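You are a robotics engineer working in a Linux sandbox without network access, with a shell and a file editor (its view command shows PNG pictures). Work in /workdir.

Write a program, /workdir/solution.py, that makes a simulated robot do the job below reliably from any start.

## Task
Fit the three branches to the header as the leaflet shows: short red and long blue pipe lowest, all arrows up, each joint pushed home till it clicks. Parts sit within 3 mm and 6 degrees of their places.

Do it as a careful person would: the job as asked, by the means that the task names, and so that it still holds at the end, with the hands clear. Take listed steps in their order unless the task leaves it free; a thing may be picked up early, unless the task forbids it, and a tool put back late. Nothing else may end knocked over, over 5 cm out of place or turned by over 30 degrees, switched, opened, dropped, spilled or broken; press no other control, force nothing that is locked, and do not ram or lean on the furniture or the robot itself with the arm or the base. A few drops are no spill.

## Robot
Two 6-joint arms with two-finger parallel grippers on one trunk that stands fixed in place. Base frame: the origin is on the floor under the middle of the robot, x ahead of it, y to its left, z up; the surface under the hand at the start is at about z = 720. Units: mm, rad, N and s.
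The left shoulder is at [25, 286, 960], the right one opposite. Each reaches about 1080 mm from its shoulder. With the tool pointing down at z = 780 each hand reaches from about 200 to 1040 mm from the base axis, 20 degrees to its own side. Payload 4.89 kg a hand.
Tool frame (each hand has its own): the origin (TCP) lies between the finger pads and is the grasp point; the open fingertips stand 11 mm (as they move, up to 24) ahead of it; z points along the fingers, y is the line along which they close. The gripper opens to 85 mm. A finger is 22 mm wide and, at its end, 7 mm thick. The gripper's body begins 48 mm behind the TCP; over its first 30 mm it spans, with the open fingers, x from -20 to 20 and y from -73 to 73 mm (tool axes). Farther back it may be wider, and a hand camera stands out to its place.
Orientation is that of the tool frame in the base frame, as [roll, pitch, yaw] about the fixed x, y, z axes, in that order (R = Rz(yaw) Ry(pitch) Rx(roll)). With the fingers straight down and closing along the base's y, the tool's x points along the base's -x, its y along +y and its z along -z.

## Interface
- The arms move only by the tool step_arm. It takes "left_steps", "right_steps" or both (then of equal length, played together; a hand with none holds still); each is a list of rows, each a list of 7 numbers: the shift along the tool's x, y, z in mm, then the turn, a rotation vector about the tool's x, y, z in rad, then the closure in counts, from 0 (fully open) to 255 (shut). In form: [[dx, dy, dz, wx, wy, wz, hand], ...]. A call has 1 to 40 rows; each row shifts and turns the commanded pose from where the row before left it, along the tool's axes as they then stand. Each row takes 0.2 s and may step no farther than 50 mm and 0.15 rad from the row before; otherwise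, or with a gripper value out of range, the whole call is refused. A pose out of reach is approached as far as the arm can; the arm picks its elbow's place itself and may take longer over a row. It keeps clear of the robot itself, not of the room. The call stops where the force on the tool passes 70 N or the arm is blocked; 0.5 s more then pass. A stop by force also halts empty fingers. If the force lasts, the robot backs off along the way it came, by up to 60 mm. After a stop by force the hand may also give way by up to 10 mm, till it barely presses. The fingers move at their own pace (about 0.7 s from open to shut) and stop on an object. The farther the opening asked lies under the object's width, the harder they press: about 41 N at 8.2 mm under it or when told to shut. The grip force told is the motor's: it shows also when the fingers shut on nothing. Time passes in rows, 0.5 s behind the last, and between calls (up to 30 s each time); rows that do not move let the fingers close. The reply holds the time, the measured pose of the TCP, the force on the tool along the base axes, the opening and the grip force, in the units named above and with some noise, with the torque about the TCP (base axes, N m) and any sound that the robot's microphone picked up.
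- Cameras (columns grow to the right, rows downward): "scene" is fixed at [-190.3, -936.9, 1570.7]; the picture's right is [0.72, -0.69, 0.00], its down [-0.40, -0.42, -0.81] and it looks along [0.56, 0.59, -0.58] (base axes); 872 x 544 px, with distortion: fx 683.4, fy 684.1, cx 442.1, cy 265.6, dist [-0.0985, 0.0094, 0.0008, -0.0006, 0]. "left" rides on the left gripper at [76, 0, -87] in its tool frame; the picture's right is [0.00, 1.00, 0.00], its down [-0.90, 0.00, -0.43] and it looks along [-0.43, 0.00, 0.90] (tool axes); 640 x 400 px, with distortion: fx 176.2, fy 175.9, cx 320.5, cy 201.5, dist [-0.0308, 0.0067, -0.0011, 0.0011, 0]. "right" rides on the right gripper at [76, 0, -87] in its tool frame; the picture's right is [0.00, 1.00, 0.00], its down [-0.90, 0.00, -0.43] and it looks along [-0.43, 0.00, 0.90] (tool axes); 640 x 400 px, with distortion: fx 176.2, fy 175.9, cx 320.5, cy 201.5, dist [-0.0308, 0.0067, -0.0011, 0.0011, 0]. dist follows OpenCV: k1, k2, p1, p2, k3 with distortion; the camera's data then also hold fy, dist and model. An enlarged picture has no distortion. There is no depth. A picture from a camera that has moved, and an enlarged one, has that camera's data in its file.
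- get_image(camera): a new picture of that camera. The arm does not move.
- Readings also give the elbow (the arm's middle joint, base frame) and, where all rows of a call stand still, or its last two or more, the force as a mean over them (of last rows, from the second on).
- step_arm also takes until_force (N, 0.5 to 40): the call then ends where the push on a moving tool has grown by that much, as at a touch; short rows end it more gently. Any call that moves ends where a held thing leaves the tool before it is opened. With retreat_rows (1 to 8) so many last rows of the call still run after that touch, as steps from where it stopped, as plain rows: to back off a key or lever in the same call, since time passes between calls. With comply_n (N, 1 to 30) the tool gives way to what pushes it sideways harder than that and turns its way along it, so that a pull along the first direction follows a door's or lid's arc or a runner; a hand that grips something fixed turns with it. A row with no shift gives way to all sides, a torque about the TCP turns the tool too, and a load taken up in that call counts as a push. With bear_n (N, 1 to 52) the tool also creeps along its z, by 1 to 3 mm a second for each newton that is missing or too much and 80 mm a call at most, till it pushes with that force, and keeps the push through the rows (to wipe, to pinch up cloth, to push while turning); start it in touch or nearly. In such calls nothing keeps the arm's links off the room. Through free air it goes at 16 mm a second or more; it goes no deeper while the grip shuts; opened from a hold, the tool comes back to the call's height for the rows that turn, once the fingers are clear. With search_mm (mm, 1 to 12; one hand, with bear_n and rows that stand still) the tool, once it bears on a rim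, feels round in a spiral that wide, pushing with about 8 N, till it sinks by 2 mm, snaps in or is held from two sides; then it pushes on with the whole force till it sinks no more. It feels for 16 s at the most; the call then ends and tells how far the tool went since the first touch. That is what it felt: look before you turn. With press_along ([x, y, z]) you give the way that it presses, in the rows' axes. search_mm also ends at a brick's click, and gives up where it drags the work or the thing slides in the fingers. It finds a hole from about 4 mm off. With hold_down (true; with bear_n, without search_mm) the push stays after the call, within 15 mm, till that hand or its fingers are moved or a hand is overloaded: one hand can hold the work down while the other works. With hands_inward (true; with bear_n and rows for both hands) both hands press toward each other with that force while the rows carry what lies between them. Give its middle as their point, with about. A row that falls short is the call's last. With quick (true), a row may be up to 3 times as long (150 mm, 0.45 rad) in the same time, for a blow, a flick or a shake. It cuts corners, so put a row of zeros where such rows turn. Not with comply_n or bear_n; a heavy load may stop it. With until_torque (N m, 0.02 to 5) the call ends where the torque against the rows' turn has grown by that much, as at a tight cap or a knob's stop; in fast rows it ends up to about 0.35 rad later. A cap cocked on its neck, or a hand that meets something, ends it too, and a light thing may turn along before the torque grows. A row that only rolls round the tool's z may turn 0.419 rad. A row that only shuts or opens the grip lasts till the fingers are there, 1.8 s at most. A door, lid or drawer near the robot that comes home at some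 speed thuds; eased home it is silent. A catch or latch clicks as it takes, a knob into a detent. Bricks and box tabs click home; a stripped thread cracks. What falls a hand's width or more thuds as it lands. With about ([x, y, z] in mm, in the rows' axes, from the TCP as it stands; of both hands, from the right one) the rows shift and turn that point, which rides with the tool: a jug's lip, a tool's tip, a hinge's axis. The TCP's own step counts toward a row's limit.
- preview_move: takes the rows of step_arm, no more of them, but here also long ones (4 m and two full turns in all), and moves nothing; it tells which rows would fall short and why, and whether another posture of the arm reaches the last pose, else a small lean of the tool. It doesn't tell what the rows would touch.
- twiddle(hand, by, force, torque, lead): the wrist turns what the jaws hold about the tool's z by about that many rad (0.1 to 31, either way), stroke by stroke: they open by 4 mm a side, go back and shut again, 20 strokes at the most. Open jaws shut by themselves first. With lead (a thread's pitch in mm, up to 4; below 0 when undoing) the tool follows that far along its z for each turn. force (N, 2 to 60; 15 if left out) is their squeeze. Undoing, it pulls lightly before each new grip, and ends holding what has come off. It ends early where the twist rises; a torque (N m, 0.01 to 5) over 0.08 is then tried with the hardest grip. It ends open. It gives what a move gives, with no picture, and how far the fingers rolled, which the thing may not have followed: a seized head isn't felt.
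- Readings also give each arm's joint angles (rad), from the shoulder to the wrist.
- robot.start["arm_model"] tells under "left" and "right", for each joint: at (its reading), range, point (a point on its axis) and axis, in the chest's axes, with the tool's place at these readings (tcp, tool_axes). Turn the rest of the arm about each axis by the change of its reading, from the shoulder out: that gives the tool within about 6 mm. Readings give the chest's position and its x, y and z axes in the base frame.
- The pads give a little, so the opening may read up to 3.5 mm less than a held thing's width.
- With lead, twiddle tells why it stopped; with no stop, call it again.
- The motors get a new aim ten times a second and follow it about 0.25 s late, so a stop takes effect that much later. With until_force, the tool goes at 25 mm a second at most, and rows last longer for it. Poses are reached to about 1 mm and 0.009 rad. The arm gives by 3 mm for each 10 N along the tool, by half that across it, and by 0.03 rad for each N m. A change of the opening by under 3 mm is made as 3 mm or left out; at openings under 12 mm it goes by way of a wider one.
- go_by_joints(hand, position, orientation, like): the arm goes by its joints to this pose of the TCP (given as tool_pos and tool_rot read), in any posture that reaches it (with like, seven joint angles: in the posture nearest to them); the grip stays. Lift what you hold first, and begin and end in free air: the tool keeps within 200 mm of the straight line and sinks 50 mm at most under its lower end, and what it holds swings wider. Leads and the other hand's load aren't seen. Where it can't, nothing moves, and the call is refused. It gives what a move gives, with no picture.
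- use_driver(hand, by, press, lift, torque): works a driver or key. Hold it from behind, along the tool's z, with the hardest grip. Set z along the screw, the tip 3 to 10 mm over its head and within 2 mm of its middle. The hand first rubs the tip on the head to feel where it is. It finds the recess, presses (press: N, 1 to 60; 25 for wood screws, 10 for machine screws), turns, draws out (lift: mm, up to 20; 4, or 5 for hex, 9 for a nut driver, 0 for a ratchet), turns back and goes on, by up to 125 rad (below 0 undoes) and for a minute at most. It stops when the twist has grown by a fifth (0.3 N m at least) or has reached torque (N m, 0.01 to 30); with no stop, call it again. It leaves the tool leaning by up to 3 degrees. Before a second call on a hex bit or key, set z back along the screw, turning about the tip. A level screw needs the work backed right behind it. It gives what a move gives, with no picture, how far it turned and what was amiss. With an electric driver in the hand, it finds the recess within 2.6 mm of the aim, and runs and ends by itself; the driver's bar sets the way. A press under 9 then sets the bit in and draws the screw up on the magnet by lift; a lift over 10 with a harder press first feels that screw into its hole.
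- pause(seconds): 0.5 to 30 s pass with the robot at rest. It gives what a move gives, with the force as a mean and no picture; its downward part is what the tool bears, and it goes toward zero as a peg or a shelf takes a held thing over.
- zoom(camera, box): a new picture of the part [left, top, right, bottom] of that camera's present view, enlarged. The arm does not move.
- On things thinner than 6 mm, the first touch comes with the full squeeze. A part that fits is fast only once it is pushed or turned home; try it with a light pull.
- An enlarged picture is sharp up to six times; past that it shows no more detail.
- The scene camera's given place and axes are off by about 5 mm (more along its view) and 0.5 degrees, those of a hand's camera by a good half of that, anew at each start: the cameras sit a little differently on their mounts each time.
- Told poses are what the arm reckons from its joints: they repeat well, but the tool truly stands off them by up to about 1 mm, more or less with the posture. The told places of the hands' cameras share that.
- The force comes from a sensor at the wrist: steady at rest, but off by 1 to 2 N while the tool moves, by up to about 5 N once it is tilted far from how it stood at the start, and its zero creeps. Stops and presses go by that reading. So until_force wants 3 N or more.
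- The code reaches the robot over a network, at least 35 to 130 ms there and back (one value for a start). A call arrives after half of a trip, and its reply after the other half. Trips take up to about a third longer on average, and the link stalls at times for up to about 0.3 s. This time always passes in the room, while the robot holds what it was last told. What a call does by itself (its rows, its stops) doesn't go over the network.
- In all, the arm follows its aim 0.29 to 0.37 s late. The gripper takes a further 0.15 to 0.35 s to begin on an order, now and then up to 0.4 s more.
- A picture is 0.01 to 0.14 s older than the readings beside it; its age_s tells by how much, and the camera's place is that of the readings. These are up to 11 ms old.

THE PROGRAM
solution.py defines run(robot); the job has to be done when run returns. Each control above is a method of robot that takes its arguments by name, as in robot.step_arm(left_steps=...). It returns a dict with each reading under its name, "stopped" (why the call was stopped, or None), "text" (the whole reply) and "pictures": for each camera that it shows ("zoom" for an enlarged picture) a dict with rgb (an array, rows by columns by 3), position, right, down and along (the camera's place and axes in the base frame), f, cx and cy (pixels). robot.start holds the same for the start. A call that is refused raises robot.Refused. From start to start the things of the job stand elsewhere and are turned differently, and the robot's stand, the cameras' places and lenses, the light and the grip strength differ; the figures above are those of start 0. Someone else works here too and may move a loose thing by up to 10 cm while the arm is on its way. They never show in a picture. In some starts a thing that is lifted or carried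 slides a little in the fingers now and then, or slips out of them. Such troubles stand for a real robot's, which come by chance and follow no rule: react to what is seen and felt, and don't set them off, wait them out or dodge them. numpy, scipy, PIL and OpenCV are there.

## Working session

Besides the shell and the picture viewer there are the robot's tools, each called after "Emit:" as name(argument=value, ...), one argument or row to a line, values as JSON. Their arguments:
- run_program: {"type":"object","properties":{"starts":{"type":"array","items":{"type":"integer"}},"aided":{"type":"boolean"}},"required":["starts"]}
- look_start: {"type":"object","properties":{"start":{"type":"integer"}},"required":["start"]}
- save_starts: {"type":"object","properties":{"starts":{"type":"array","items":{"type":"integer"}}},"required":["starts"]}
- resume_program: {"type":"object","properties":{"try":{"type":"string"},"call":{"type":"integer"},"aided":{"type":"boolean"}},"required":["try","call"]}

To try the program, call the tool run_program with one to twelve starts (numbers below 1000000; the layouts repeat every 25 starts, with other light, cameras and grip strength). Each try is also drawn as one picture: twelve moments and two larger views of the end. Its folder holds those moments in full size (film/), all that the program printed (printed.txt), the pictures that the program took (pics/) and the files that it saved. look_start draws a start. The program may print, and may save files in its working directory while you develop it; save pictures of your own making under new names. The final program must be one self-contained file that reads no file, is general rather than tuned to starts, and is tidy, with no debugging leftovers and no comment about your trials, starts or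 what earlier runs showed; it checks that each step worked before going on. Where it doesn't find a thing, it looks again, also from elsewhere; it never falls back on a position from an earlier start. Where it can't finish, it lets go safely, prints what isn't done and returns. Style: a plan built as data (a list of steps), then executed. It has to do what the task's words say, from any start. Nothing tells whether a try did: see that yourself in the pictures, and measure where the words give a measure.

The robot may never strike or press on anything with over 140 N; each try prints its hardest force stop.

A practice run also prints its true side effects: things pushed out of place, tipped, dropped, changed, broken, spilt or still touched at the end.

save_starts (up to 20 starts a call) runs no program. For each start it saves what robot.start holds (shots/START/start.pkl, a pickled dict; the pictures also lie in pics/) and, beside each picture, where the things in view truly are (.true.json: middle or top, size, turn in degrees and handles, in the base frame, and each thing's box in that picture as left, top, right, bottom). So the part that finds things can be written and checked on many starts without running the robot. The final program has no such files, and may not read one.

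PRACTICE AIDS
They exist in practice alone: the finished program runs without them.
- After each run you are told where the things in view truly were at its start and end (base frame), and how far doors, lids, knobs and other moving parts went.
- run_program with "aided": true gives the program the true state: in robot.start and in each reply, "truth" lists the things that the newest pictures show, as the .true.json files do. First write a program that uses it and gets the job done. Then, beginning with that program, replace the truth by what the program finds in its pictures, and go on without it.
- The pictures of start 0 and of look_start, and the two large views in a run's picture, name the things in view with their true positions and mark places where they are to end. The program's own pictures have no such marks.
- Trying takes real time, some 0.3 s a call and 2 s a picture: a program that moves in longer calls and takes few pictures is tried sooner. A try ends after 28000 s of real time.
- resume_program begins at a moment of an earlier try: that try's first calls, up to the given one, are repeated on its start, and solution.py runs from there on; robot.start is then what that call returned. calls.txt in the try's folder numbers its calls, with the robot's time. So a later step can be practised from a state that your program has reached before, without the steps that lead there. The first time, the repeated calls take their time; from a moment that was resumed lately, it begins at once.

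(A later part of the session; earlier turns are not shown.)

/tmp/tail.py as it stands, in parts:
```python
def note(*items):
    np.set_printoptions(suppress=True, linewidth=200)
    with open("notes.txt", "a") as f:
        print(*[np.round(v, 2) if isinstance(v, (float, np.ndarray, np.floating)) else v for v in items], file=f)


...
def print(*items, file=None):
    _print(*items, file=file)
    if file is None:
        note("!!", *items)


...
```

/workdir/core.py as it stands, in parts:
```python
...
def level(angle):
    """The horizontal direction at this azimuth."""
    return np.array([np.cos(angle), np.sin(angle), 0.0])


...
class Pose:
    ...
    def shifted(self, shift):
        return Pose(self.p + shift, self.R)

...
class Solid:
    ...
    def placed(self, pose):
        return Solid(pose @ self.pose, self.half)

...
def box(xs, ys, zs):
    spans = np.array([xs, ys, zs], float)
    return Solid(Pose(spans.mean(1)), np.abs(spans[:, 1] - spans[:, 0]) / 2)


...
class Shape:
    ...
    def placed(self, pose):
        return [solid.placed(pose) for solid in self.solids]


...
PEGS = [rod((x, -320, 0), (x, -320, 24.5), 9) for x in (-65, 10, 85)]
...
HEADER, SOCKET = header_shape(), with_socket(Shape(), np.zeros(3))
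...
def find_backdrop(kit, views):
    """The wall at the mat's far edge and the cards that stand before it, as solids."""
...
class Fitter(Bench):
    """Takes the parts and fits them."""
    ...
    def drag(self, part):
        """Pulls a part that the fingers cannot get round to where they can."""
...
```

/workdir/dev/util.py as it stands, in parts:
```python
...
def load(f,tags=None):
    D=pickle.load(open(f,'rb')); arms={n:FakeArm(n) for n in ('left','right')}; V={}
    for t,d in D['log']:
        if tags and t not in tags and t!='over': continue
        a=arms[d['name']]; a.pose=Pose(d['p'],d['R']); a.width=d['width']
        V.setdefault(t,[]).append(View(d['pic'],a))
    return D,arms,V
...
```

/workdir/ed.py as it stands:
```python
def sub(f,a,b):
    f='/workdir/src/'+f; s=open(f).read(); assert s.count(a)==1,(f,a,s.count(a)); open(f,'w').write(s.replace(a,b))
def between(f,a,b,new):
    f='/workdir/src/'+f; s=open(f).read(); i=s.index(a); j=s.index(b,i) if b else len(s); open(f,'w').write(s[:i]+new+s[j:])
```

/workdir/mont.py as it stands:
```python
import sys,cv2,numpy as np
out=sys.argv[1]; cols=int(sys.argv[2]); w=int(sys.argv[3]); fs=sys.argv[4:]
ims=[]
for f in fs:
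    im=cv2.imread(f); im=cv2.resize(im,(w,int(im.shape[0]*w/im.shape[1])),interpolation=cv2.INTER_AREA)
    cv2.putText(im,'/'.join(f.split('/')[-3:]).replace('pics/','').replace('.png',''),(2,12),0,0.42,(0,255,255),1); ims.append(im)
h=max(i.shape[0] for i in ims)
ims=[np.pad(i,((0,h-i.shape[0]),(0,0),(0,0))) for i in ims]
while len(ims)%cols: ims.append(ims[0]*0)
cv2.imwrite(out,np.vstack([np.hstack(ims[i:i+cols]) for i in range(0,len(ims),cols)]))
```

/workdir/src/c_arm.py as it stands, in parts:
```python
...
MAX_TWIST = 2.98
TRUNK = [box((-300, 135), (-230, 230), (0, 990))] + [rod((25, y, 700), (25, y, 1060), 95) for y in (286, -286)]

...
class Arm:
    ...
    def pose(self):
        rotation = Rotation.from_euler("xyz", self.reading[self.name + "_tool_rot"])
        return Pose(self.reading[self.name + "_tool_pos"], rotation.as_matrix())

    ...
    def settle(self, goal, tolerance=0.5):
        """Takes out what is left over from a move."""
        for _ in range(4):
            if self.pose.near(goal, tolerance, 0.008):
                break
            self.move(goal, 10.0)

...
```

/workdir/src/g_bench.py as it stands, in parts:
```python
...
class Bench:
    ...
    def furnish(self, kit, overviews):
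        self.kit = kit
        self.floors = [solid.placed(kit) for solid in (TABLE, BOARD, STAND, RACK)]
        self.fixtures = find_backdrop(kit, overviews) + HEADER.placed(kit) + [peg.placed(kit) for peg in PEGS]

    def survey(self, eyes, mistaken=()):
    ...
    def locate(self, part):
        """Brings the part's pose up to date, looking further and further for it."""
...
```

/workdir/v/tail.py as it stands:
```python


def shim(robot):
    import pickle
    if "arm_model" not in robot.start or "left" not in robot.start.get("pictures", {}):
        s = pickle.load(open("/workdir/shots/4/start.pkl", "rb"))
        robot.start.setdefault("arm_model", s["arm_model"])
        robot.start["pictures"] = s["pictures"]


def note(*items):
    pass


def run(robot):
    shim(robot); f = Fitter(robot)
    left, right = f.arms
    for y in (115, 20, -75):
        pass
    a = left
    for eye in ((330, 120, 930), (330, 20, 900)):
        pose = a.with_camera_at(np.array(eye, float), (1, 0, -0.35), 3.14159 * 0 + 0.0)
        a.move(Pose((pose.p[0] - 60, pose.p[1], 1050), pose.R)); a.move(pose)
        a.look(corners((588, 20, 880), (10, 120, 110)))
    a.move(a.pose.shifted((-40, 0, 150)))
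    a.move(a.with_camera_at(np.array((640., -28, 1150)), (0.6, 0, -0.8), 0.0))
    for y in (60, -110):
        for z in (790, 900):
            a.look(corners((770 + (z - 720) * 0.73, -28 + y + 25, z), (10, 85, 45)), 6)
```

```bash
cd /workdir && grep -n -E "short blue|FORCED|^==|^!!" runs/030_start177/notes.txt | cut -c1-210 | head -70
```

```text
1:== find the header 0.0
3:== find the parts 75.0
9:  found short blue pipe [-116.64   83.28   22.53] [ 0.02  1.   -0.02] 0.97 0.3
19:== fit the long blue pipe to the blue branch 110.4
26:  FORCED DROP long blue pipe [-41.1    3.15 146.38] [ 0.15 -0.13  0.98]
27:!! fit the long blue pipe to the blue branch: forced drop
28:== fit the long blue pipe to the blue branch 178.1
34:  found short blue pipe [-117.     83.45   22.29] [ 0.02  1.   -0.02] 0.98 0.32
58:== fit the short red pipe to the red branch 315.9
73:  FORCED DROP short red pipe [ -5.05  97.68 141.22] [0.04 0.02 1.  ]
74:!! fit the short red pipe to the red branch: forced drop
75:== fit the short red pipe to the red branch 429.0
82:  found short blue pipe [-116.63   83.55   21.9 ] [ 0.02  1.   -0.02] 0.99 0.31
103:== fit the thick grey pipe to the white branch 562.8
118:  FORCED DROP thick grey pipe [-34.01 -74.6  139.4 ] [0.19 0.12 0.97]
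119:!! fit the thick grey pipe to the white branch: forced drop
120:== fit the thick grey pipe to the white branch 677.7
125:  found short blue pipe [-116.88   83.16   22.46] [ 0.02  1.   -0.02] 0.98 0.3
147:== fit the ball valve to the blue branch 825.3
154:  FORCED DROP ball valve [  0.06   0.18 205.43] [0. 0. 1.]
155:!! fit the ball valve to the blue branch: forced drop
156:== fit the ball valve to the blue branch 909.4
161:  found short blue pipe [-116.87   83.55   22.18] [ 0.02  1.   -0.02] 1.0 0.29
184:== fit the check valve to the red branch 1092.3
192:  FORCED DROP check valve [ -6.46  96.28 187.06] [-0.02 -0.04  1.  ]
193:!! fit the check valve to the red branch: forced drop
194:== fit the check valve to the red branch 1173.2
225:!! fit the check valve to the red branch: the part slipped out of the right hand
226:== fit the check valve to the red branch 1288.7
260:== fit the reducer to the white branch 1437.1
267:  FORCED DROP reducer [  23.21 -144.86  157.79] [ 0.26 -0.03  0.97]
268:!! fit the reducer to the white branch: forced drop
269:== fit the reducer to the white branch 1489.9
292:== fit the short blue pipe to the blue branch 1622.4
298:  propped short blue pipe 3 [-5.59 -1.58  3.19  0.03  0.03 -1.    0.17] [ -5.45  -0.87 -13.52   0.11   0.06  -0.99   0.19]
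299:  propped short blue pipe 3 [ 0.47 -3.   -2.92  0.   -0.01 -1.    0.18] [-13.25  -6.89 -11.27   0.03   0.03  -1.     0.21]
300:  propped short blue pipe 3 [-3.29 -0.17 -6.99  0.04 -0.08  1.    0.08] [  9.2   10.3  -12.97   0.38   0.2   -0.9    0.08]
302:  found short blue pipe [-363.16    0.19   10.93] [-0.16  0.99  0.01] 0.8 0.31
307:  inspect short blue pipe [-364.      0.51   10.09] [-0.17  0.98 -0.02] 0.41 0.44
308:  inspect short blue pipe [-364.01    0.54   10.09] [-0.17  0.99 -0.02] 0.28 0.44
309:  inspect short blue pipe [-364.      0.33   10.07] [-0.16  0.99  0.01] 0.38 0.44
310:  propped short blue pipe 3 [-2.89 -0.14 -0.73 -0.09  0.01  1.    0.12] [  4.47 -36.6   -7.18  -0.13   0.46   0.88   0.16]
311:  propped short blue pipe 3 [-6.83  4.49  0.19 -0.07 -0.14  0.99  0.09] [-6.62 23.15 -5.01  0.06 -0.47 -0.88  0.17]
312:  propped short blue pipe 3 [-2.25  0.43  0.4   0.02 -0.01 -1.    0.21] [ -3.08   1.52 -11.96   0.04   0.1   -0.99   0.18]
318:  propped short blue pipe 3 [-1.38  1.01  0.83  0.1  -0.01 -0.99  0.11] [  5.46 -32.77  -8.34  -0.12   0.3    0.95   0.2 ]
319:  propped short blue pipe 3 [-4.41 -0.02 -3.41 -0.07 -0.15  0.99  0.08] [-4.88 22.53  2.95 -0.05  0.58  0.82  0.17]
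320:  propped short blue pipe 3 [-4.34  0.74  0.68  0.01 -0.01 -1.    0.19] [ -4.48   1.09 -23.4    0.04  -0.    -1.     0.17]
321:!! fit the short blue pipe to the blue branch: the short blue pipe is not in sight
322:== fit the short blue pipe to the blue branch 1993.5
328:  propped short blue pipe 3 [-5.97  5.9   0.82 -0.   -0.04 -1.    0.19] [ -5.55  -0.71 -13.69   0.11   0.05  -0.99   0.19]
329:  propped short blue pipe 3 [-6.66  4.14 -0.38 -0.01  0.02 -1.    0.21] [ -6.11  -1.35 -12.35   0.03   0.05  -1.     0.2 ]
330:  propped short blue pipe 3 [-3.11 -0.12 -6.95  0.04 -0.08  1.    0.08] [  8.94  11.45 -12.09  -0.37  -0.26   0.89   0.07]
332:  found short blue pipe [-362.94    0.21   11.06] [-0.16  0.99  0.01] 0.75 0.31
337:  inspect short blue pipe [-364.14    0.75    9.84] [-0.15  0.99  0.04] 0.42 0.45
338:  inspect short blue pipe [-364.16    0.75    9.81] [-0.15  0.99  0.04] 0.28 0.45
339:  inspect short blue pipe [-363.96    0.37   10.02] [-0.16  0.99  0.01] 0.39 0.43
340:  propped short blue pipe 3 [-3.28  1.05  0.8  -0.1   0.01  1.    0.11] [  4.4  -34.42  -8.66  -0.11   0.38   0.92   0.18]
341:  propped short blue pipe 3 [-6.91  5.15 -1.64  0.08  0.13 -0.99  0.08] [-7.37 23.25  0.56 -0.05  0.6   0.8   0.17]
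342:  propped short blue pipe 3 [-1.67 -0.48  0.64 -0.03 -0.01 -1.    0.15] [-15.71  -6.93 -12.73   0.07   0.04  -1.     0.19]
348:  propped short blue pipe 3 [-2.86 -0.34 -1.04 -0.09  0.01  1.    0.12] [  2.71 -21.84 -21.83  -0.17   0.98   0.     0.4 ]
349:  propped short blue pipe 3 [-6.65  2.47  0.12 -0.07 -0.09  0.99  0.09] [-6.93 23.03  1.19 -0.05  0.59  0.8   0.18]
350:  propped short blue pipe 3 [-4.12  0.59  0.16  0.01 -0.01 -1.    0.19] [ -3.92   0.65 -24.06   0.08   0.    -1.     0.18]
351:!! fit the short blue pipe to the blue branch: the short blue pipe is not in sight
352:== fit the short blue pipe to the blue branch 2347.5
354:  found short blue pipe [-55.62 653.5    7.29] [-0.68  0.72  0.12] 0.28 0.02
359:  inspect short blue pipe [-55.41 651.05   6.01] [-0.64  0.77  0.08] 0.05 0.03
360:  propped short blue pipe 3 [ 0.03 -1.29  3.35 -0.06  0.05 -1.    0.17] [-10.92 -12.51 -20.46  -0.08  -0.02   1.     0.18]
361:  propped short blue pipe 3 [ 2.15 -1.16 -2.12  0.05  0.05 -1.    0.17] [-10.35  -6.97 -11.79   0.04   0.04  -1.     0.2 ]
362:  propped short blue pipe 3 [-3.12  0.5  -5.8   0.06 -0.13  0.99  0.09] [ 7.64  4.14 -5.17  0.35  0.21 -0.91  0.08]
364:  found short blue pipe [-363.18    0.2    10.78] [-0.17  0.99  0.02] 0.82 0.32
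```

View /workdir/runs/030_start177/film.png

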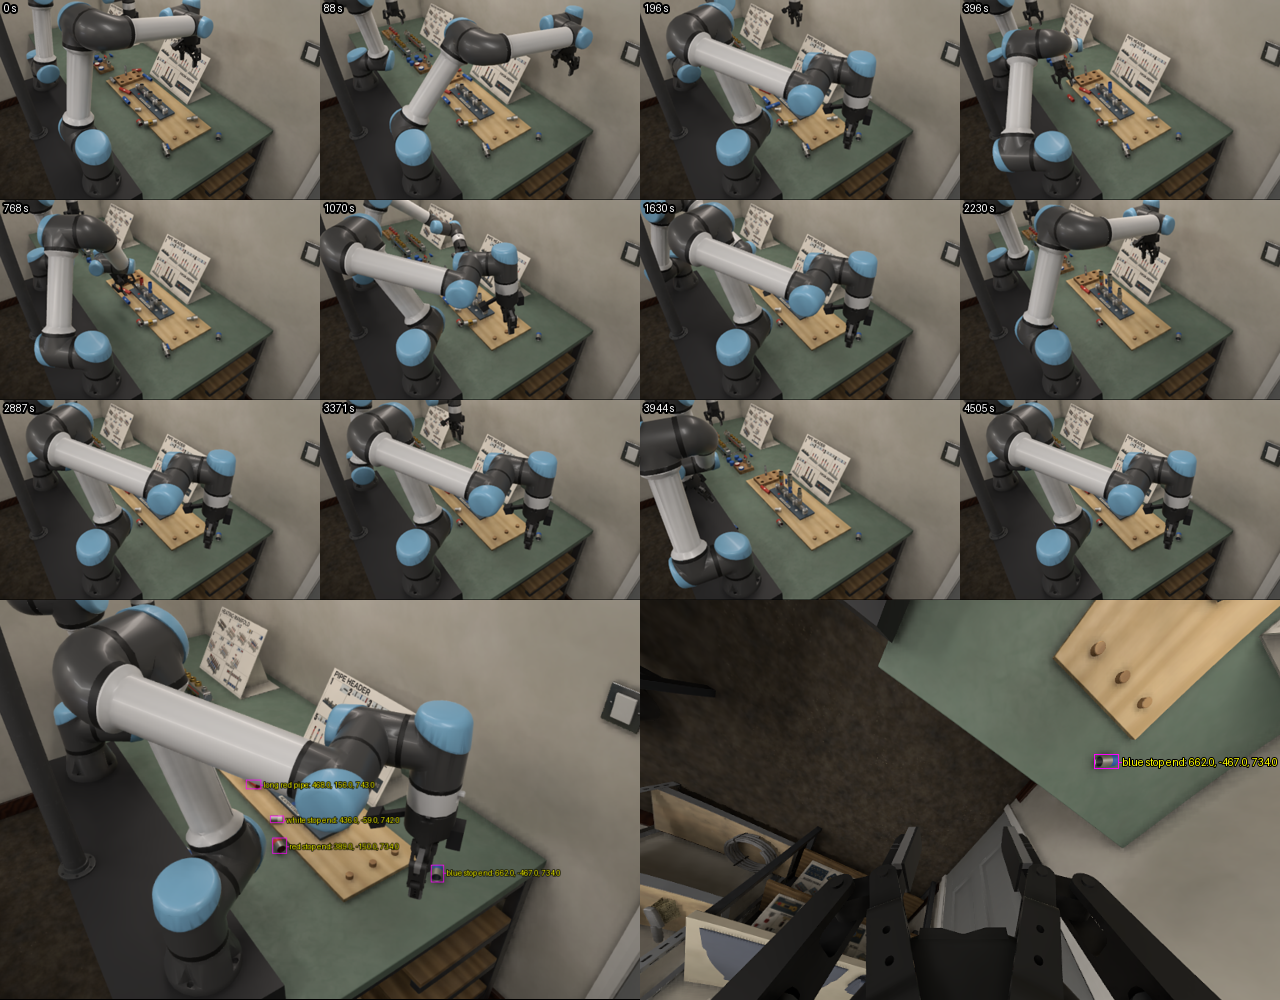

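```bash
cd /workdir && cat > dev/pics_at.py <<'E'
import sys,glob,re,json,os
run,t0,t1=sys.argv[1],float(sys.argv[2]),float(sys.argv[3])
z=[l.split() for l in open(run+'/calls.txt') if l.strip().endswith('zoom')]
pics=sorted(glob.glob(run+'/pics/*_zoom.png'),key=lambda p:int(os.path.basename(p).split('_')[0]))
print(len(z),len(pics),file=sys.stderr)
for l,p in zip(z,pics):
    if t0<=float(l[1])<=t1: print(p)
E
python3 dev/pics_at.py runs/030_start177 1622 1900 | tr '\n' ' '; sed -n 292,310p runs/030_start177/notes.txt | cut -c1-150
```

```text
runs/030_start177/pics/1012_zoom.png runs/030_start177/pics/1013_zoom.png runs/030_start177/pics/1019_zoom.png runs/030_start177/pics/1022_zoom.png runs/030_start177/pics/1025_zoom.png runs/030_start177/pics/1028_zoom.png runs/030_start177/pics/1031_zoom.png runs/030_start177/pics/1036_zoom.png runs/030_start177/pics/1039_zoom.png runs/030_start177/pics/1042_zoom.png runs/030_start177/pics/1045_zoom.png runs/030_start177/pics/1048_zoom.png runs/030_start177/pics/1053_zoom.png runs/030_start177/pics/1056_zoom.png runs/030_start177/pics/1059_zoom.png runs/030_start177/pics/1062_zoom.png runs/030_start177/pics/1065_zoom.png runs/030_start177/pics/1068_zoom.png runs/030_start177/pics/1071_zoom.png runs/030_start177/pics/1074_zoom.png runs/030_start177/pics/1077_zoom.png runs/030_start177/pics/1083_zoom.png runs/030_start177/pics/1086_zoom.png runs/030_start177/pics/1089_zoom.png runs/030_start177/pics/1092_zoom.png runs/030_start177/pics/1095_zoom.png runs/030_start177/pics/1098_zoom.png runs/030_start177/pics/1101_zoom.png runs/030_start177/pics/1104_zoom.png runs/030_start177/pics/1109_zoom.png runs/030_start177/pics/1112_zoom.png runs/030_start177/pics/1115_zoom.png runs/030_start177/pics/1118_zoom.png runs/030_start177/pics/1121_zoom.png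 runs/030_start177/pics/1124_zoom.png runs/030_start177/pics/1127_zoom.png runs/030_start177/pics/1130_zoom.png runs/030_start177/pics/1136_zoom.png runs/030_start177/pics/1139_zoom.png runs/030_start177/pics/1150_zoom.png runs/030_start177/pics/1153_zoom.png runs/030_start177/pics/1167_zoom.png runs/030_start177/pics/1179_zoom.png runs/030_start177/pics/1182_zoom.png runs/030_start177/pics/1187_zoom.png runs/030_start177/pics/1198_zoom.png runs/030_start177/pics/1201_zoom.png runs/030_start177/pics/1206_zoom.png runs/030_start177/pics/1209_zoom.png runs/030_start177/pics/1212_zoom.png runs/030_start177/pics/1217_zoom.png runs/030_start177/pics/1220_zoom.png runs/030_start177/pics/1223_zoom.png runs/030_start177/pics/1226_zoom.png runs/030_start177/pics/1229_zoom.png runs/030_start177/pics/1232_zoom.png runs/030_start177/pics/1235_zoom.png runs/030_start177/pics/1238_zoom.png runs/030_start177/pics/1241_zoom.png runs/030_start177/pics/1244_zoom.png runs/030_start177/pics/1247_zoom.png runs/030_start177/pics/1250_zoom.png runs/030_start177/pics/1253_zoom.png == fit the short blue pipe to the blue branch 1622.4
  found long red pipe [-69.97 185.44  23.23] [-0.09  1.   -0.01] 0.66 0.27
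  found thin grey pipe [  9.75 319.97  60.17] [-0.01 -0.    1.  ] 0.68 0.13
  found red stop end [-148.27 -119.84   13.35] [0.18 0.98 0.02] 0.7 0.56
  found blue stop end [ 124.55 -436.7    13.54] [0.78 0.63 0.03] 0.72 0.59
  found white stop end [-101.6   -29.26   22.46] [ 0.82 -0.58  0.03] 0.69 0.18
  propped short blue pipe 3 [-5.59 -1.58  3.19  0.03  0.03 -1.    0.17] [ -5.45  -0.87 -13.52   0.11   0.06  -0.99   0.19]
  propped short blue pipe 3 [ 0.47 -3.   -2.92  0.   -0.01 -1.    0.18] [-13.25  -6.89 -11.27   0.03   0.03  -1.     0.21]
  propped short blue pipe 3 [-3.29 -0.17 -6.99  0.04 -0.08  1.    0.08] [  9.2   10.3  -12.97   0.38   0.2   -0.9    0.08]
  found long red pipe [-70.3  185.25  23.18] [-0.08  1.    0.  ] 0.86 0.3
  found short blue pipe [-363.16    0.19   10.93] [-0.16  0.99  0.01] 0.8 0.31
  found thin grey pipe [  9.52 319.42  59.84] [-0.    0.01  1.  ] 0.72 0.19
  found red stop end [-148.5  -119.69   13.86] [0.19 0.98 0.02] 0.69 0.54
  found blue stop end [ 124.6  -436.89   13.4 ] [0.78 0.63 0.03] 0.74 0.57
  found white stop end [-101.88  -29.07   22.32] [ 0.81 -0.58 -0.01] 0.75 0.27
  inspect short blue pipe [-364.      0.51   10.09] [-0.17  0.98 -0.02] 0.41 0.44
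  inspect short blue pipe [-364.01    0.54   10.09] [-0.17  0.99 -0.02] 0.28 0.44
  inspect short blue pipe [-364.      0.33   10.07] [-0.16  0.99  0.01] 0.38 0.44
  propped short blue pipe 3 [-2.89 -0.14 -0.73 -0.09  0.01  1.    0.12] [  4.47 -36.6   -7.18  -0.13   0.46   0.88   0.16]892 892
```

```bash
cd /workdir && p=runs/030_start177/pics; python3 mont.py /tmp/m1.png 3 426 $p/1136_zoom.png $p/1139_zoom.png $p/1150_zoom.png $p/1153_zoom.png $p/1167_zoom.png $p/1179_zoom.png
```

```text
(no output)
```

View /tmp/m1.png

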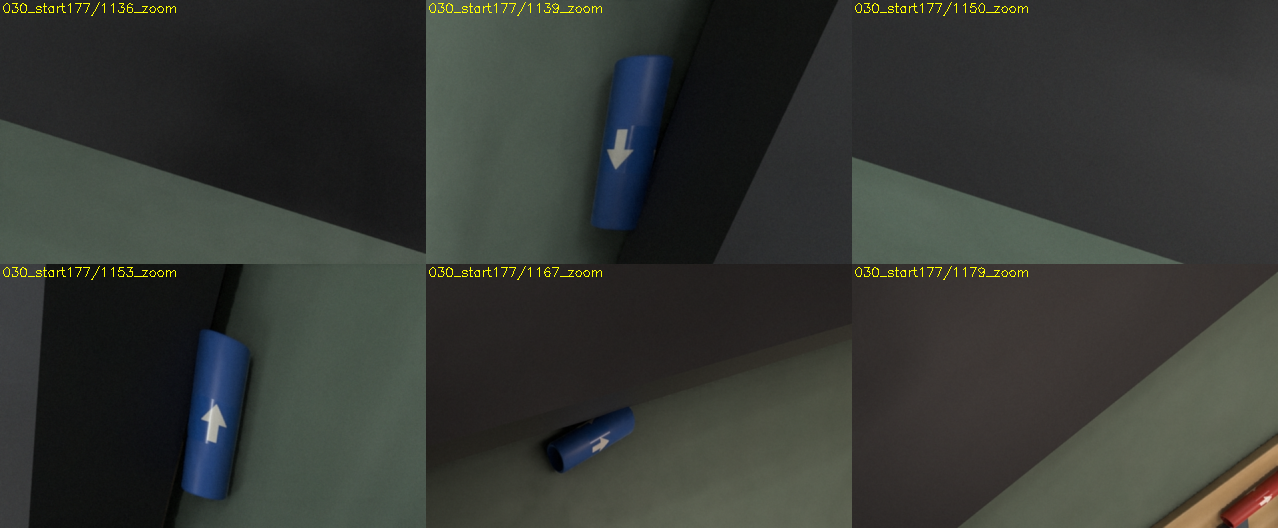

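```bash
cd /workdir && python3 - <<'E'
import json,numpy as np
p='runs/030_start177/pics/'
def plane(n,a,b):
    d=json.load(open(p+n+'_zoom.json'))
    c=d.get('camera',d)
    P=np.array(c['position']);R=np.array([c['right'],c['down'],c['along']])
    s=640/426
    ra=np.array([(a[0]*s-c['cx'])/c['f'],(a[1]*s-c['cy'])/c['f'],1])@R
    rb=np.array([(b[0]*s-c['cx'])/c['f'],(b[1]*s-c['cy'])/c['f'],1])@R
    nrm=np.cross(ra,rb);nrm/=np.linalg.norm(nrm)
    print(n,P,nrm.round(3), 'x at z=720', (P+ra*(720-P[2])/ra[2]).round(0))
    return nrm,nrm@P
L=[plane('1136',(0,119),(426,253)),plane('1139',(837-426,0),(713-426,264)),plane('1150',(0,157),(1185-852,264)),plane('1153',(44,0),(30,264)),plane('1179',(960-852,264),(426,6))]
A=np.array([l[0][[0,2]] for l in L]);b=np.array([l[1] for l in L])
x=np.linalg.lstsq(A,b,rcond=None)[0];print(x,A@x-b)
plane('1139',(712-426,0),(618-426,264));plane('1153',(243,0),(175,264))
E
```

```text
1136 [110.5   4.3 926.1] [0.917 0.005 0.398] x at z=720 [ 201. -112.  720.]
1139 [249.5 -14.9 922.2] [ 0.814  0.008 -0.58 ] x at z=720 [106. -97. 720.]
1150 [  2.6  52.1 949.1] [0.675 0.005 0.738] x at z=720 [ 255. -174.  720.]
1153 [308.8  -5.6 885.9] [-0.509 -0.013  0.86 ] x at z=720 [ 29.  -7. 720.]
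1179 [  7.8 -77.5 981. ] [0.76  0.006 0.649] x at z=720 [ 231. -130.  720.]
[163.68529272 800.67777236] [-1.11603797  0.72981249 -1.06377107  0.51890493  1.85666455]
1139 [249.5 -14.9 922.2] [ 0.907  0.015 -0.422] x at z=720 [157. -87. 720.]
1153 [308.8  -5.6 885.9] [-0.741 -0.011  0.671] x at z=720 [158.  32. 720.]
```

```bash
cd /workdir && python3 - <<'E'
from ed import *
sub('c_arm.py','''TRUNK = [box(''','''PLINTH = box((-300, 164), (-420, 420), (0, 801))
TRUNK = [box(''')
sub('g_bench.py','''        self.fixtures = find_backdrop(kit, overviews) + HEADER.placed(kit) + [peg.placed(kit) for peg in PEGS]
''','''        self.fixtures = [PLINTH, *find_backdrop(kit, overviews), *HEADER.placed(kit), *(p.placed(kit) for p in PEGS)]
''')
E
cat > dev/tail_paths.py <<'E'


_done = {}
_fit = Fitter.fit
_geom = np.geomspace


def fit(self, part):
    if part.name in ("long blue pipe", "short red pipe", "thick grey pipe", "red stop end") and part.name not in _done:
        _done[part.name] = 1
        self.locate(part)
        np.geomspace = lambda a, b, n: _geom(60 if b == 300 else a, b, n)
        before = self.loose[part.name].pose.p
        try:
            self.drag(part)
        finally:
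            np.geomspace = _geom
        want = self.loose[part.name].pose.p
        self.locate(part)
        note("  DRAG RESULT wanted", want - before, "got", self.loose[part.name].pose.p - before)
    return _fit(self, part)


Fitter.fit = fit
_push = Fitter.push_in
_n = {}


def push_in(self, seat, watchers, feel):
    name = self.held.part.name
    _n[name] = _n.get(name, 0) + 1
    if _n[name] <= 2 and name in ("long blue pipe", "check valve", "reducer", "short blue pipe", "thin grey pipe", "red stop end", "white stop end"):
        arm = self.held.arm
        goal = arm.pose.shifted(2.6 * level(len(name)))
        arm.settle(goal, 0.25)
        note("  FORCED MISS", name)
    return _push(self, seat, watchers, feel)


Fitter.push_in = push_in
E
cat src/z_run.py dev/tail_paths.py > /tmp/tail.py; ./build.sh /tmp/tail.py; python3 -c "import solution"
```

```text
(no output)
```

Emit:
run_program(
  starts=[180,181],
)

```text
start 180: the program ran to its end; ended at 2540 s after 1600 calls; force stops 0; side effects: none; picture: runs/031_start180/film.png
truly, at the start (base frame, mm): short red pipe middle [450.0, 203.0, 743.0], turned -104.0 degrees; check valve middle [449.0, 50.0, 746.0], turned 179.0 degrees; long red pipe middle [670.0, 393.0, 743.0], turned -30.0 degrees; red stop end middle [674.0, -196.0, 746.0], turned -73.0 degrees; long blue pipe middle [588.0, 512.0, 731.0], turned -90.0 degrees; ball valve middle [606.0, -282.0, 746.0], turned 117.0 degrees; short blue pipe middle [662.0, 337.0, 743.0], turned 143.0 degrees; blue stop end middle [509.0, -180.0, 746.0], turned -15.0 degrees; thick grey pipe middle [435.0, 351.0, 743.0], turned -160.0 degrees; pipe reducer middle [437.0, -255.0, 745.0], turned -86.0 degrees; thin grey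 pipe middle [548.0, 390.0, 780.0], turned -90.0 degrees; white stop end middle [449.0, -214.0, 742.0], turned -114.0 degrees; header kit board middle [548.0, 70.0, 737.0], turned -90.0 degrees; header stand middle [538.0, 70.0, 768.0], turned -90.0 degrees; air vent middle [510.0, 574.0, 762.0], turned -90.0 degrees; blue thermometer middle [448.0, 574.0, 743.0], turned -90.0 degrees
truly, at the end (base frame, mm): short red pipe middle [538.0, 165.0, 815.0], turned 127.0 degrees; check valve middle [538.0, 165.0, 860.0], turned 89.0 degrees; long red pipe middle [538.0, 165.0, 917.0], turned 78.0 degrees; red stop end middle [538.0, 165.0, 957.0], turned 32.0 degrees; long blue pipe middle [538.0, 70.0, 826.0], turned -122.0 degrees; ball valve middle [532.0, 70.0, 885.0], turned -90.0 degrees; short blue pipe middle [538.0, 70.0, 934.0], turned -178.0 degrees; blue stop end middle [538.0, 70.0, 963.0], turned -133.0 degrees; thick grey pipe middle [538.0, -25.0, 815.0], turned 126.0 degrees; pipe reducer middle [538.0, -25.0, 855.0], turned 174.0 degrees; thin grey pipe middle [538.0, -25.0, 906.0], turned 12.0 degrees; white stop end middle [538.0, -25.0, 946.0], turned -112.0 degrees; red thermometer middle [448.0, 646.0, 743.0], turned -90.0 degrees; air vent middle [510.0, 646.0, 762.0], turned -90.0 degrees; blue thermometer middle [448.0, 574.0, 743.0], turned -90.0 degrees; blue valve cap middle [433.0, 715.0, 735.0], turned -90.0 degrees
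fit the thick grey pipe to the white branch: the fingers met something next to the thick grey pipe
fit the thick grey pipe to the white branch: no free way for the right hand
fit the reducer to the white branch: no free way for the left hand
fit the reducer to the white branch: no free way for the left hand
fit the red stop end to the red branch: the red stop end does not sit well in the fingers
fit the red stop end to the red branch: the red stop end does not sit well in the fingers
fit the red stop end to the red branch: the part slipped out of the left hand
All three branches are fitted.

start 181: the program ran to its end; ended at 1698 s after 1052 calls; force stops 0; side effects: none; picture: runs/031_start181/film.png
truly, at the start (base frame, mm): short red pipe middle [420.0, 80.0, 731.0], turned 54.0 degrees; check valve middle [538.0, -397.0, 746.0], turned -107.0 degrees; long red pipe middle [482.0, 189.0, 743.0], turned 157.0 degrees; red stop end middle [511.0, -157.0, 746.0], turned -93.0 degrees; long blue pipe middle [502.0, 367.0, 731.0], turned 86.0 degrees; ball valve middle [626.0, -366.0, 747.0], turned -86.0 degrees; short blue pipe middle [607.0, 359.0, 738.0], turned 45.0 degrees; blue stop end middle [495.0, -311.0, 746.0], turned -128.0 degrees; thick grey pipe middle [650.0, 338.0, 743.0], turned -97.0 degrees; pipe reducer middle [799.0, -378.0, 733.0], turned -170.0 degrees; thin grey pipe middle [598.0, 290.0, 780.0], turned -90.0 degrees; white stop end middle [556.0, -317.0, 742.0], turned -68.0 degrees; air vent middle [560.0, 474.0, 762.0], turned -90.0 degrees; leaflet middle [875.0, 13.0, 853.0], turned -93.0 degrees; header kit board middle [598.0, -30.0, 737.0], turned -90.0 degrees; header stand middle [588.0, -30.0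, 768.0], turned -90.0 degrees
truly, at the end (base frame, mm): short red pipe middle [588.0, 65.0, 815.0], turned -146.0 degrees; check valve middle [588.0, 65.0, 860.0], turned 90.0 degrees; long red pipe middle [588.0, 65.0, 917.0], turned 157.0 degrees; red stop end middle [588.0, 65.0, 957.0], turned 86.0 degrees; long blue pipe middle [588.0, -30.0, 826.0], turned 44.0 degrees; ball valve middle [582.0, -30.0, 885.0], turned -90.0 degrees; short blue pipe middle [588.0, -30.0, 934.0], turned 139.0 degrees; blue stop end middle [588.0, -30.0, 963.0], turned 165.0 degrees; thick grey pipe middle [588.0, -125.0, 815.0], turned -154.0 degrees; pipe reducer middle [588.0, -125.0, 855.0], turned 136.0 degrees; thin grey pipe middle [588.0, -125.0, 906.0], turned 43.0 degrees; white stop end middle [588.0, -125.0, 946.0], turned -127.0 degrees; blue valve cap middle [483.0, 680.0, 735.0], turned -90.0 degrees; blue valve cap middle [483.0, 615.0, 735.0], turned -90.0 degrees; red thermometer middle [498.0, 546.0, 743.0], turned -90.0 degrees; air vent middle [560.0, 546.0, 762.0], turned -90.0 degrees
All three branches are fitted.
```

```bash
cd /workdir && grep -h -E "drag|DRAG|MISS|search|^!!|^==|lower" runs/031_start180/notes.txt | cut -c1-190 | head -120
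```

```text
== find the header 0.0
== find the parts 69.9
== fit the long blue pipe to the blue branch 107.1
  drag long blue pipe left [60.    0.23  0.  ]
  dragged [59.33  1.36 -2.03] [-2.1  0.9  4.2] None
  DRAG RESULT wanted [60.    0.23  0.  ] got [ 57.36 -10.25   0.25]
  FORCED MISS long blue pipe
  lower 19.7 8 [ 1.05  3.66 22.07] [0.6 0.5 4.4] True False
  FORCED MISS long blue pipe
  lower 19.91 8 [-0.18  1.94 21.34] [-1.  -0.1  3.9] True False
  search [-1.04 -0.66  1.5 ] stopped in row 3 (left hand): it sank and bears again, or is held from two sides; the commanded pose is now the measured one False
  lower 7.0 26 [-1.27 -0.53  1.28] [ 1.1  2.2 22. ] False False
  lower 6.78 34 [-1.34 -0.5   0.01] [-0.7  3.7 37.6] False True
== fit the short red pipe to the red branch 234.3
  drag short red pipe left [-29.2  -52.41   0.  ]
  dragged [-28.61 -53.78 -15.27] [0.8 0.5 0.3] None
  DRAG RESULT wanted [-29.2  -52.41   0.  ] got [-2.22 -6.48 -0.2 ]
  lower 20.35 8 [-0.49  0.13  7.85] [-0.2 -0.9 -2.7] False False
  lower 13.35 26 [-0.5   0.14  1.27] [-0.3 -1.6 11.8] False False
  lower 6.77 34 [-0.26  0.01  0.43] [ 1.1 -2.2 25.1] False True
== fit the thick grey pipe to the white branch 394.1
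  drag thick grey pipe right [-10.51 -59.07   0.  ]
  dragged [ -9.87 -58.61  -1.53] [-0.8 -0.3  1.2] None
  DRAG RESULT wanted [-10.51 -59.07   0.  ] got [-12.96 -18.16   0.09]
!! fit the thick grey pipe to the white branch: the fingers met something next to the thick grey pipe
== fit the thick grey pipe to the white branch 540.0
!! fit the thick grey pipe to the white branch: no free way for the right hand
== fit the thick grey pipe to the white branch 608.6
  lower 20.88 8 [ 0.04 -0.14  7.28] [-0.9 -0.7 -3.5] False False
  lower 12.78 26 [-0.12 -0.15  0.06] [-0.6  0.1 11.6] False True
== fit the ball valve to the blue branch 787.8
  lower 20.61 8 [0.19 0.26 6.87] [-1.2 -0.5 -3.5] False False
  lower 5.37 8 [0.19 0.26 2.07] [-0.9 -0.7 -3.3] False False
== fit the check valve to the red branch 895.5
  FORCED MISS check valve
  lower 21.65 8 [ 0.37 -3.21 22.27] [-1.8 -0.7  0.8] True False
  FORCED MISS check valve
  lower 21.48 8 [-1.31 -3.25 21.59] [-2.5  0.   0.6] True False
  search [ 0.   -1.67  1.26] stopped in row 3 (left hand): it sank and bears again, or is held from two sides; the commanded pose is now the measured one False
  lower -0.24 8 [ 0.03 -1.67  1.26] [-3.7 -0.2  3.6] False False
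== fit the reducer to the white branch 1016.0
!! fit the reducer to the white branch: no free way for the left hand
== fit the reducer to the white branch 1035.6
!! fit the reducer to the white branch: no free way for the left hand
== fit the reducer to the white branch 1093.7
  FORCED MISS reducer
  lower 20.32 8 [ 1.87  0.95 21.32] [1.6 1.5 2.6] True False
  FORCED MISS reducer
  lower 20.43 8 [ 1.84  1.18 21.13] [1.1 1.5 2.9] True False
  search [-1.3  -0.43  0.85] stopped in row 3 (left hand): it sank and bears again, or is held from two sides; the commanded pose is now the measured one False
  lower 6.35 26 [-1.82 -0.24  0.67] [ 1.8  2.2 18. ] False False
  lower 6.17 34 [-1.82  0.2  -1.26] [ 2.8  0.9 29.2] False True
== fit the short blue pipe to the blue branch 1265.7
  FORCED MISS short blue pipe
  lower 20.17 8 [-2.38  2.71 22.52] [-0.5  0.1 -1.7] True False
  FORCED MISS short blue pipe
  lower 20.21 8 [-2.88  2.7  22.35] [-0.4 -0.5 -1.6] True False
  search [-0.36  0.14  1.64] stopped in row 3 (right hand): it sank and bears again, or is held from two sides; the commanded pose is now the measured one False
  lower 7.14 26 [-0.95 -0.13  0.34] [ 1.3 -0.2 10.3] False True
== fit the long red pipe to the red branch 1464.3
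  lower 20.77 8 [-0.22 -0.05  8.17] [-2.6  0.6 -0.6] False False
  lower 13.67 26 [0.65 0.52 0.4 ] [-5.3 -0.2 19.4] False True
== fit the thin grey pipe to the white branch 1538.5
  FORCED MISS thin grey pipe
  lower 20.6 8 [ 0.24  2.33 21.99] [1.  1.5 3.6] True False
  FORCED MISS thin grey pipe
  lower 20.54 8 [-0.5   3.2  22.14] [1.  1.6 3.7] True False
  search [-0.61 -0.35  0.3 ] stopped in row 3 (left hand): it sank and bears again, or is held from two sides; the commanded pose is now the measured one True
== fit the blue stop end to the blue branch 1654.5
  lower 20.56 8 [-0.65 -0.69  8.04] [-0.3 -0.8 -2.6] False False
  lower 13.54 26 [-0.59 -0.24  1.59] [-0.5 -1.6 12.3] False False
  lower 7.09 34 [-0.66 -0.44  0.47] [-1.3 -2.1 25.4] False True
== fit the red stop end to the red branch 1724.6
  drag red stop end left [-57.53 -17.03   0.  ]
  dragged [-56.89 -16.63 -11.98] [ 1.   1.5 -0.6] None
  DRAG RESULT wanted [-57.53 -17.03   0.  ] got [-29.92  -8.84   4.07]
!! fit the red stop end to the red branch: the red stop end does not sit well in the fingers
== fit the red stop end to the red branch 1914.3
!! fit the red stop end to the red branch: the red stop end does not sit well in the fingers
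== fit the red stop end to the red branch 2041.8
!! fit the red stop end to the red branch: the part slipped out of the left hand
== fit the red stop end to the red branch 2187.3
  FORCED MISS red stop end
  lower 20.3 8 [ 0.96 -0.93  7.8 ] [-0.9  0.5 -0.3] False False
  lower 13.3 26 [ 0.66 -0.63  1.23] [-0.2 -0.7 13.9] False False
  lower 6.73 34 [ 0.19 -0.71  0.22] [-1.7 -1.  25.3] False True
== fit the white stop end to the white branch 2461.1
  FORCED MISS white stop end
  lower 20.81 8 [0.43 1.54 8.11] [-1.  -2.6 -2.2] False False
  lower 13.61 26 [-0.03  1.44  1.35] [-0.8 -2.9 11.4] False False
  lower 6.85 34 [-0.2   1.38  0.15] [-0.9 -3.4 25.6] False True
== clear the hands 2527.7
!! All three branches are fitted.
```

```bash
cd /workdir && grep -h -E "drag|DRAG|search" runs/031_start181/notes.txt | cut -c1-190 | head -120
```

```text
  drag long blue pipe left [54.07 26.01  0.  ]
  dragged [54.38 25.93 -2.03] [-0.7 -0.8  0.4] None
  DRAG RESULT wanted [54.07 26.01  0.  ] got [19.14  9.85  0.43]
  search [-0.82  0.61  1.67] stopped in row 3 (left hand): it sank and bears again, or is held from two sides; the commanded pose is now the measured one False
  drag short red pipe left [-48.64  35.13   0.  ]
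  dragged [-47.72  34.22  -2.22] [ 4.3 -2.1  6.5] None
  DRAG RESULT wanted [-48.64  35.13   0.  ] got [-22.55  16.46  -0.23]
  drag thick grey pipe left [59.52 -7.6   0.  ]
  dragged [59.28 -8.   -0.42] [-1.8 -0.1  9.1] None
  DRAG RESULT wanted [59.52 -7.6   0.  ] got [24.14 -6.57  0.57]
  search [-0.42 -0.37  1.69] stopped in row 3 (right hand): it sank and bears again, or is held from two sides; the commanded pose is now the measured one False
  search [-0.46 -0.04  2.36] stopped in row 3 (right hand): it sank and bears again, or is held from two sides; the commanded pose is now the measured one False
  search [ 0.43 -0.49  0.51] stopped in row 3 (left hand): it sank and bears again, or is held from two sides; the commanded pose is now the measured one True
  search [-0.19  0.19  0.36] stopped in row 3 (left hand): it sank and bears again, or is held from two sides; the commanded pose is now the measured one True
  drag red stop end left [ 3.74 59.88  0.  ]
  dragged [  4.02  59.26 -10.93] [-0.3 -0.6  1. ] None
  DRAG RESULT wanted [ 3.74 59.88  0.  ] got [ 1.78 21.34 -0.17]
```

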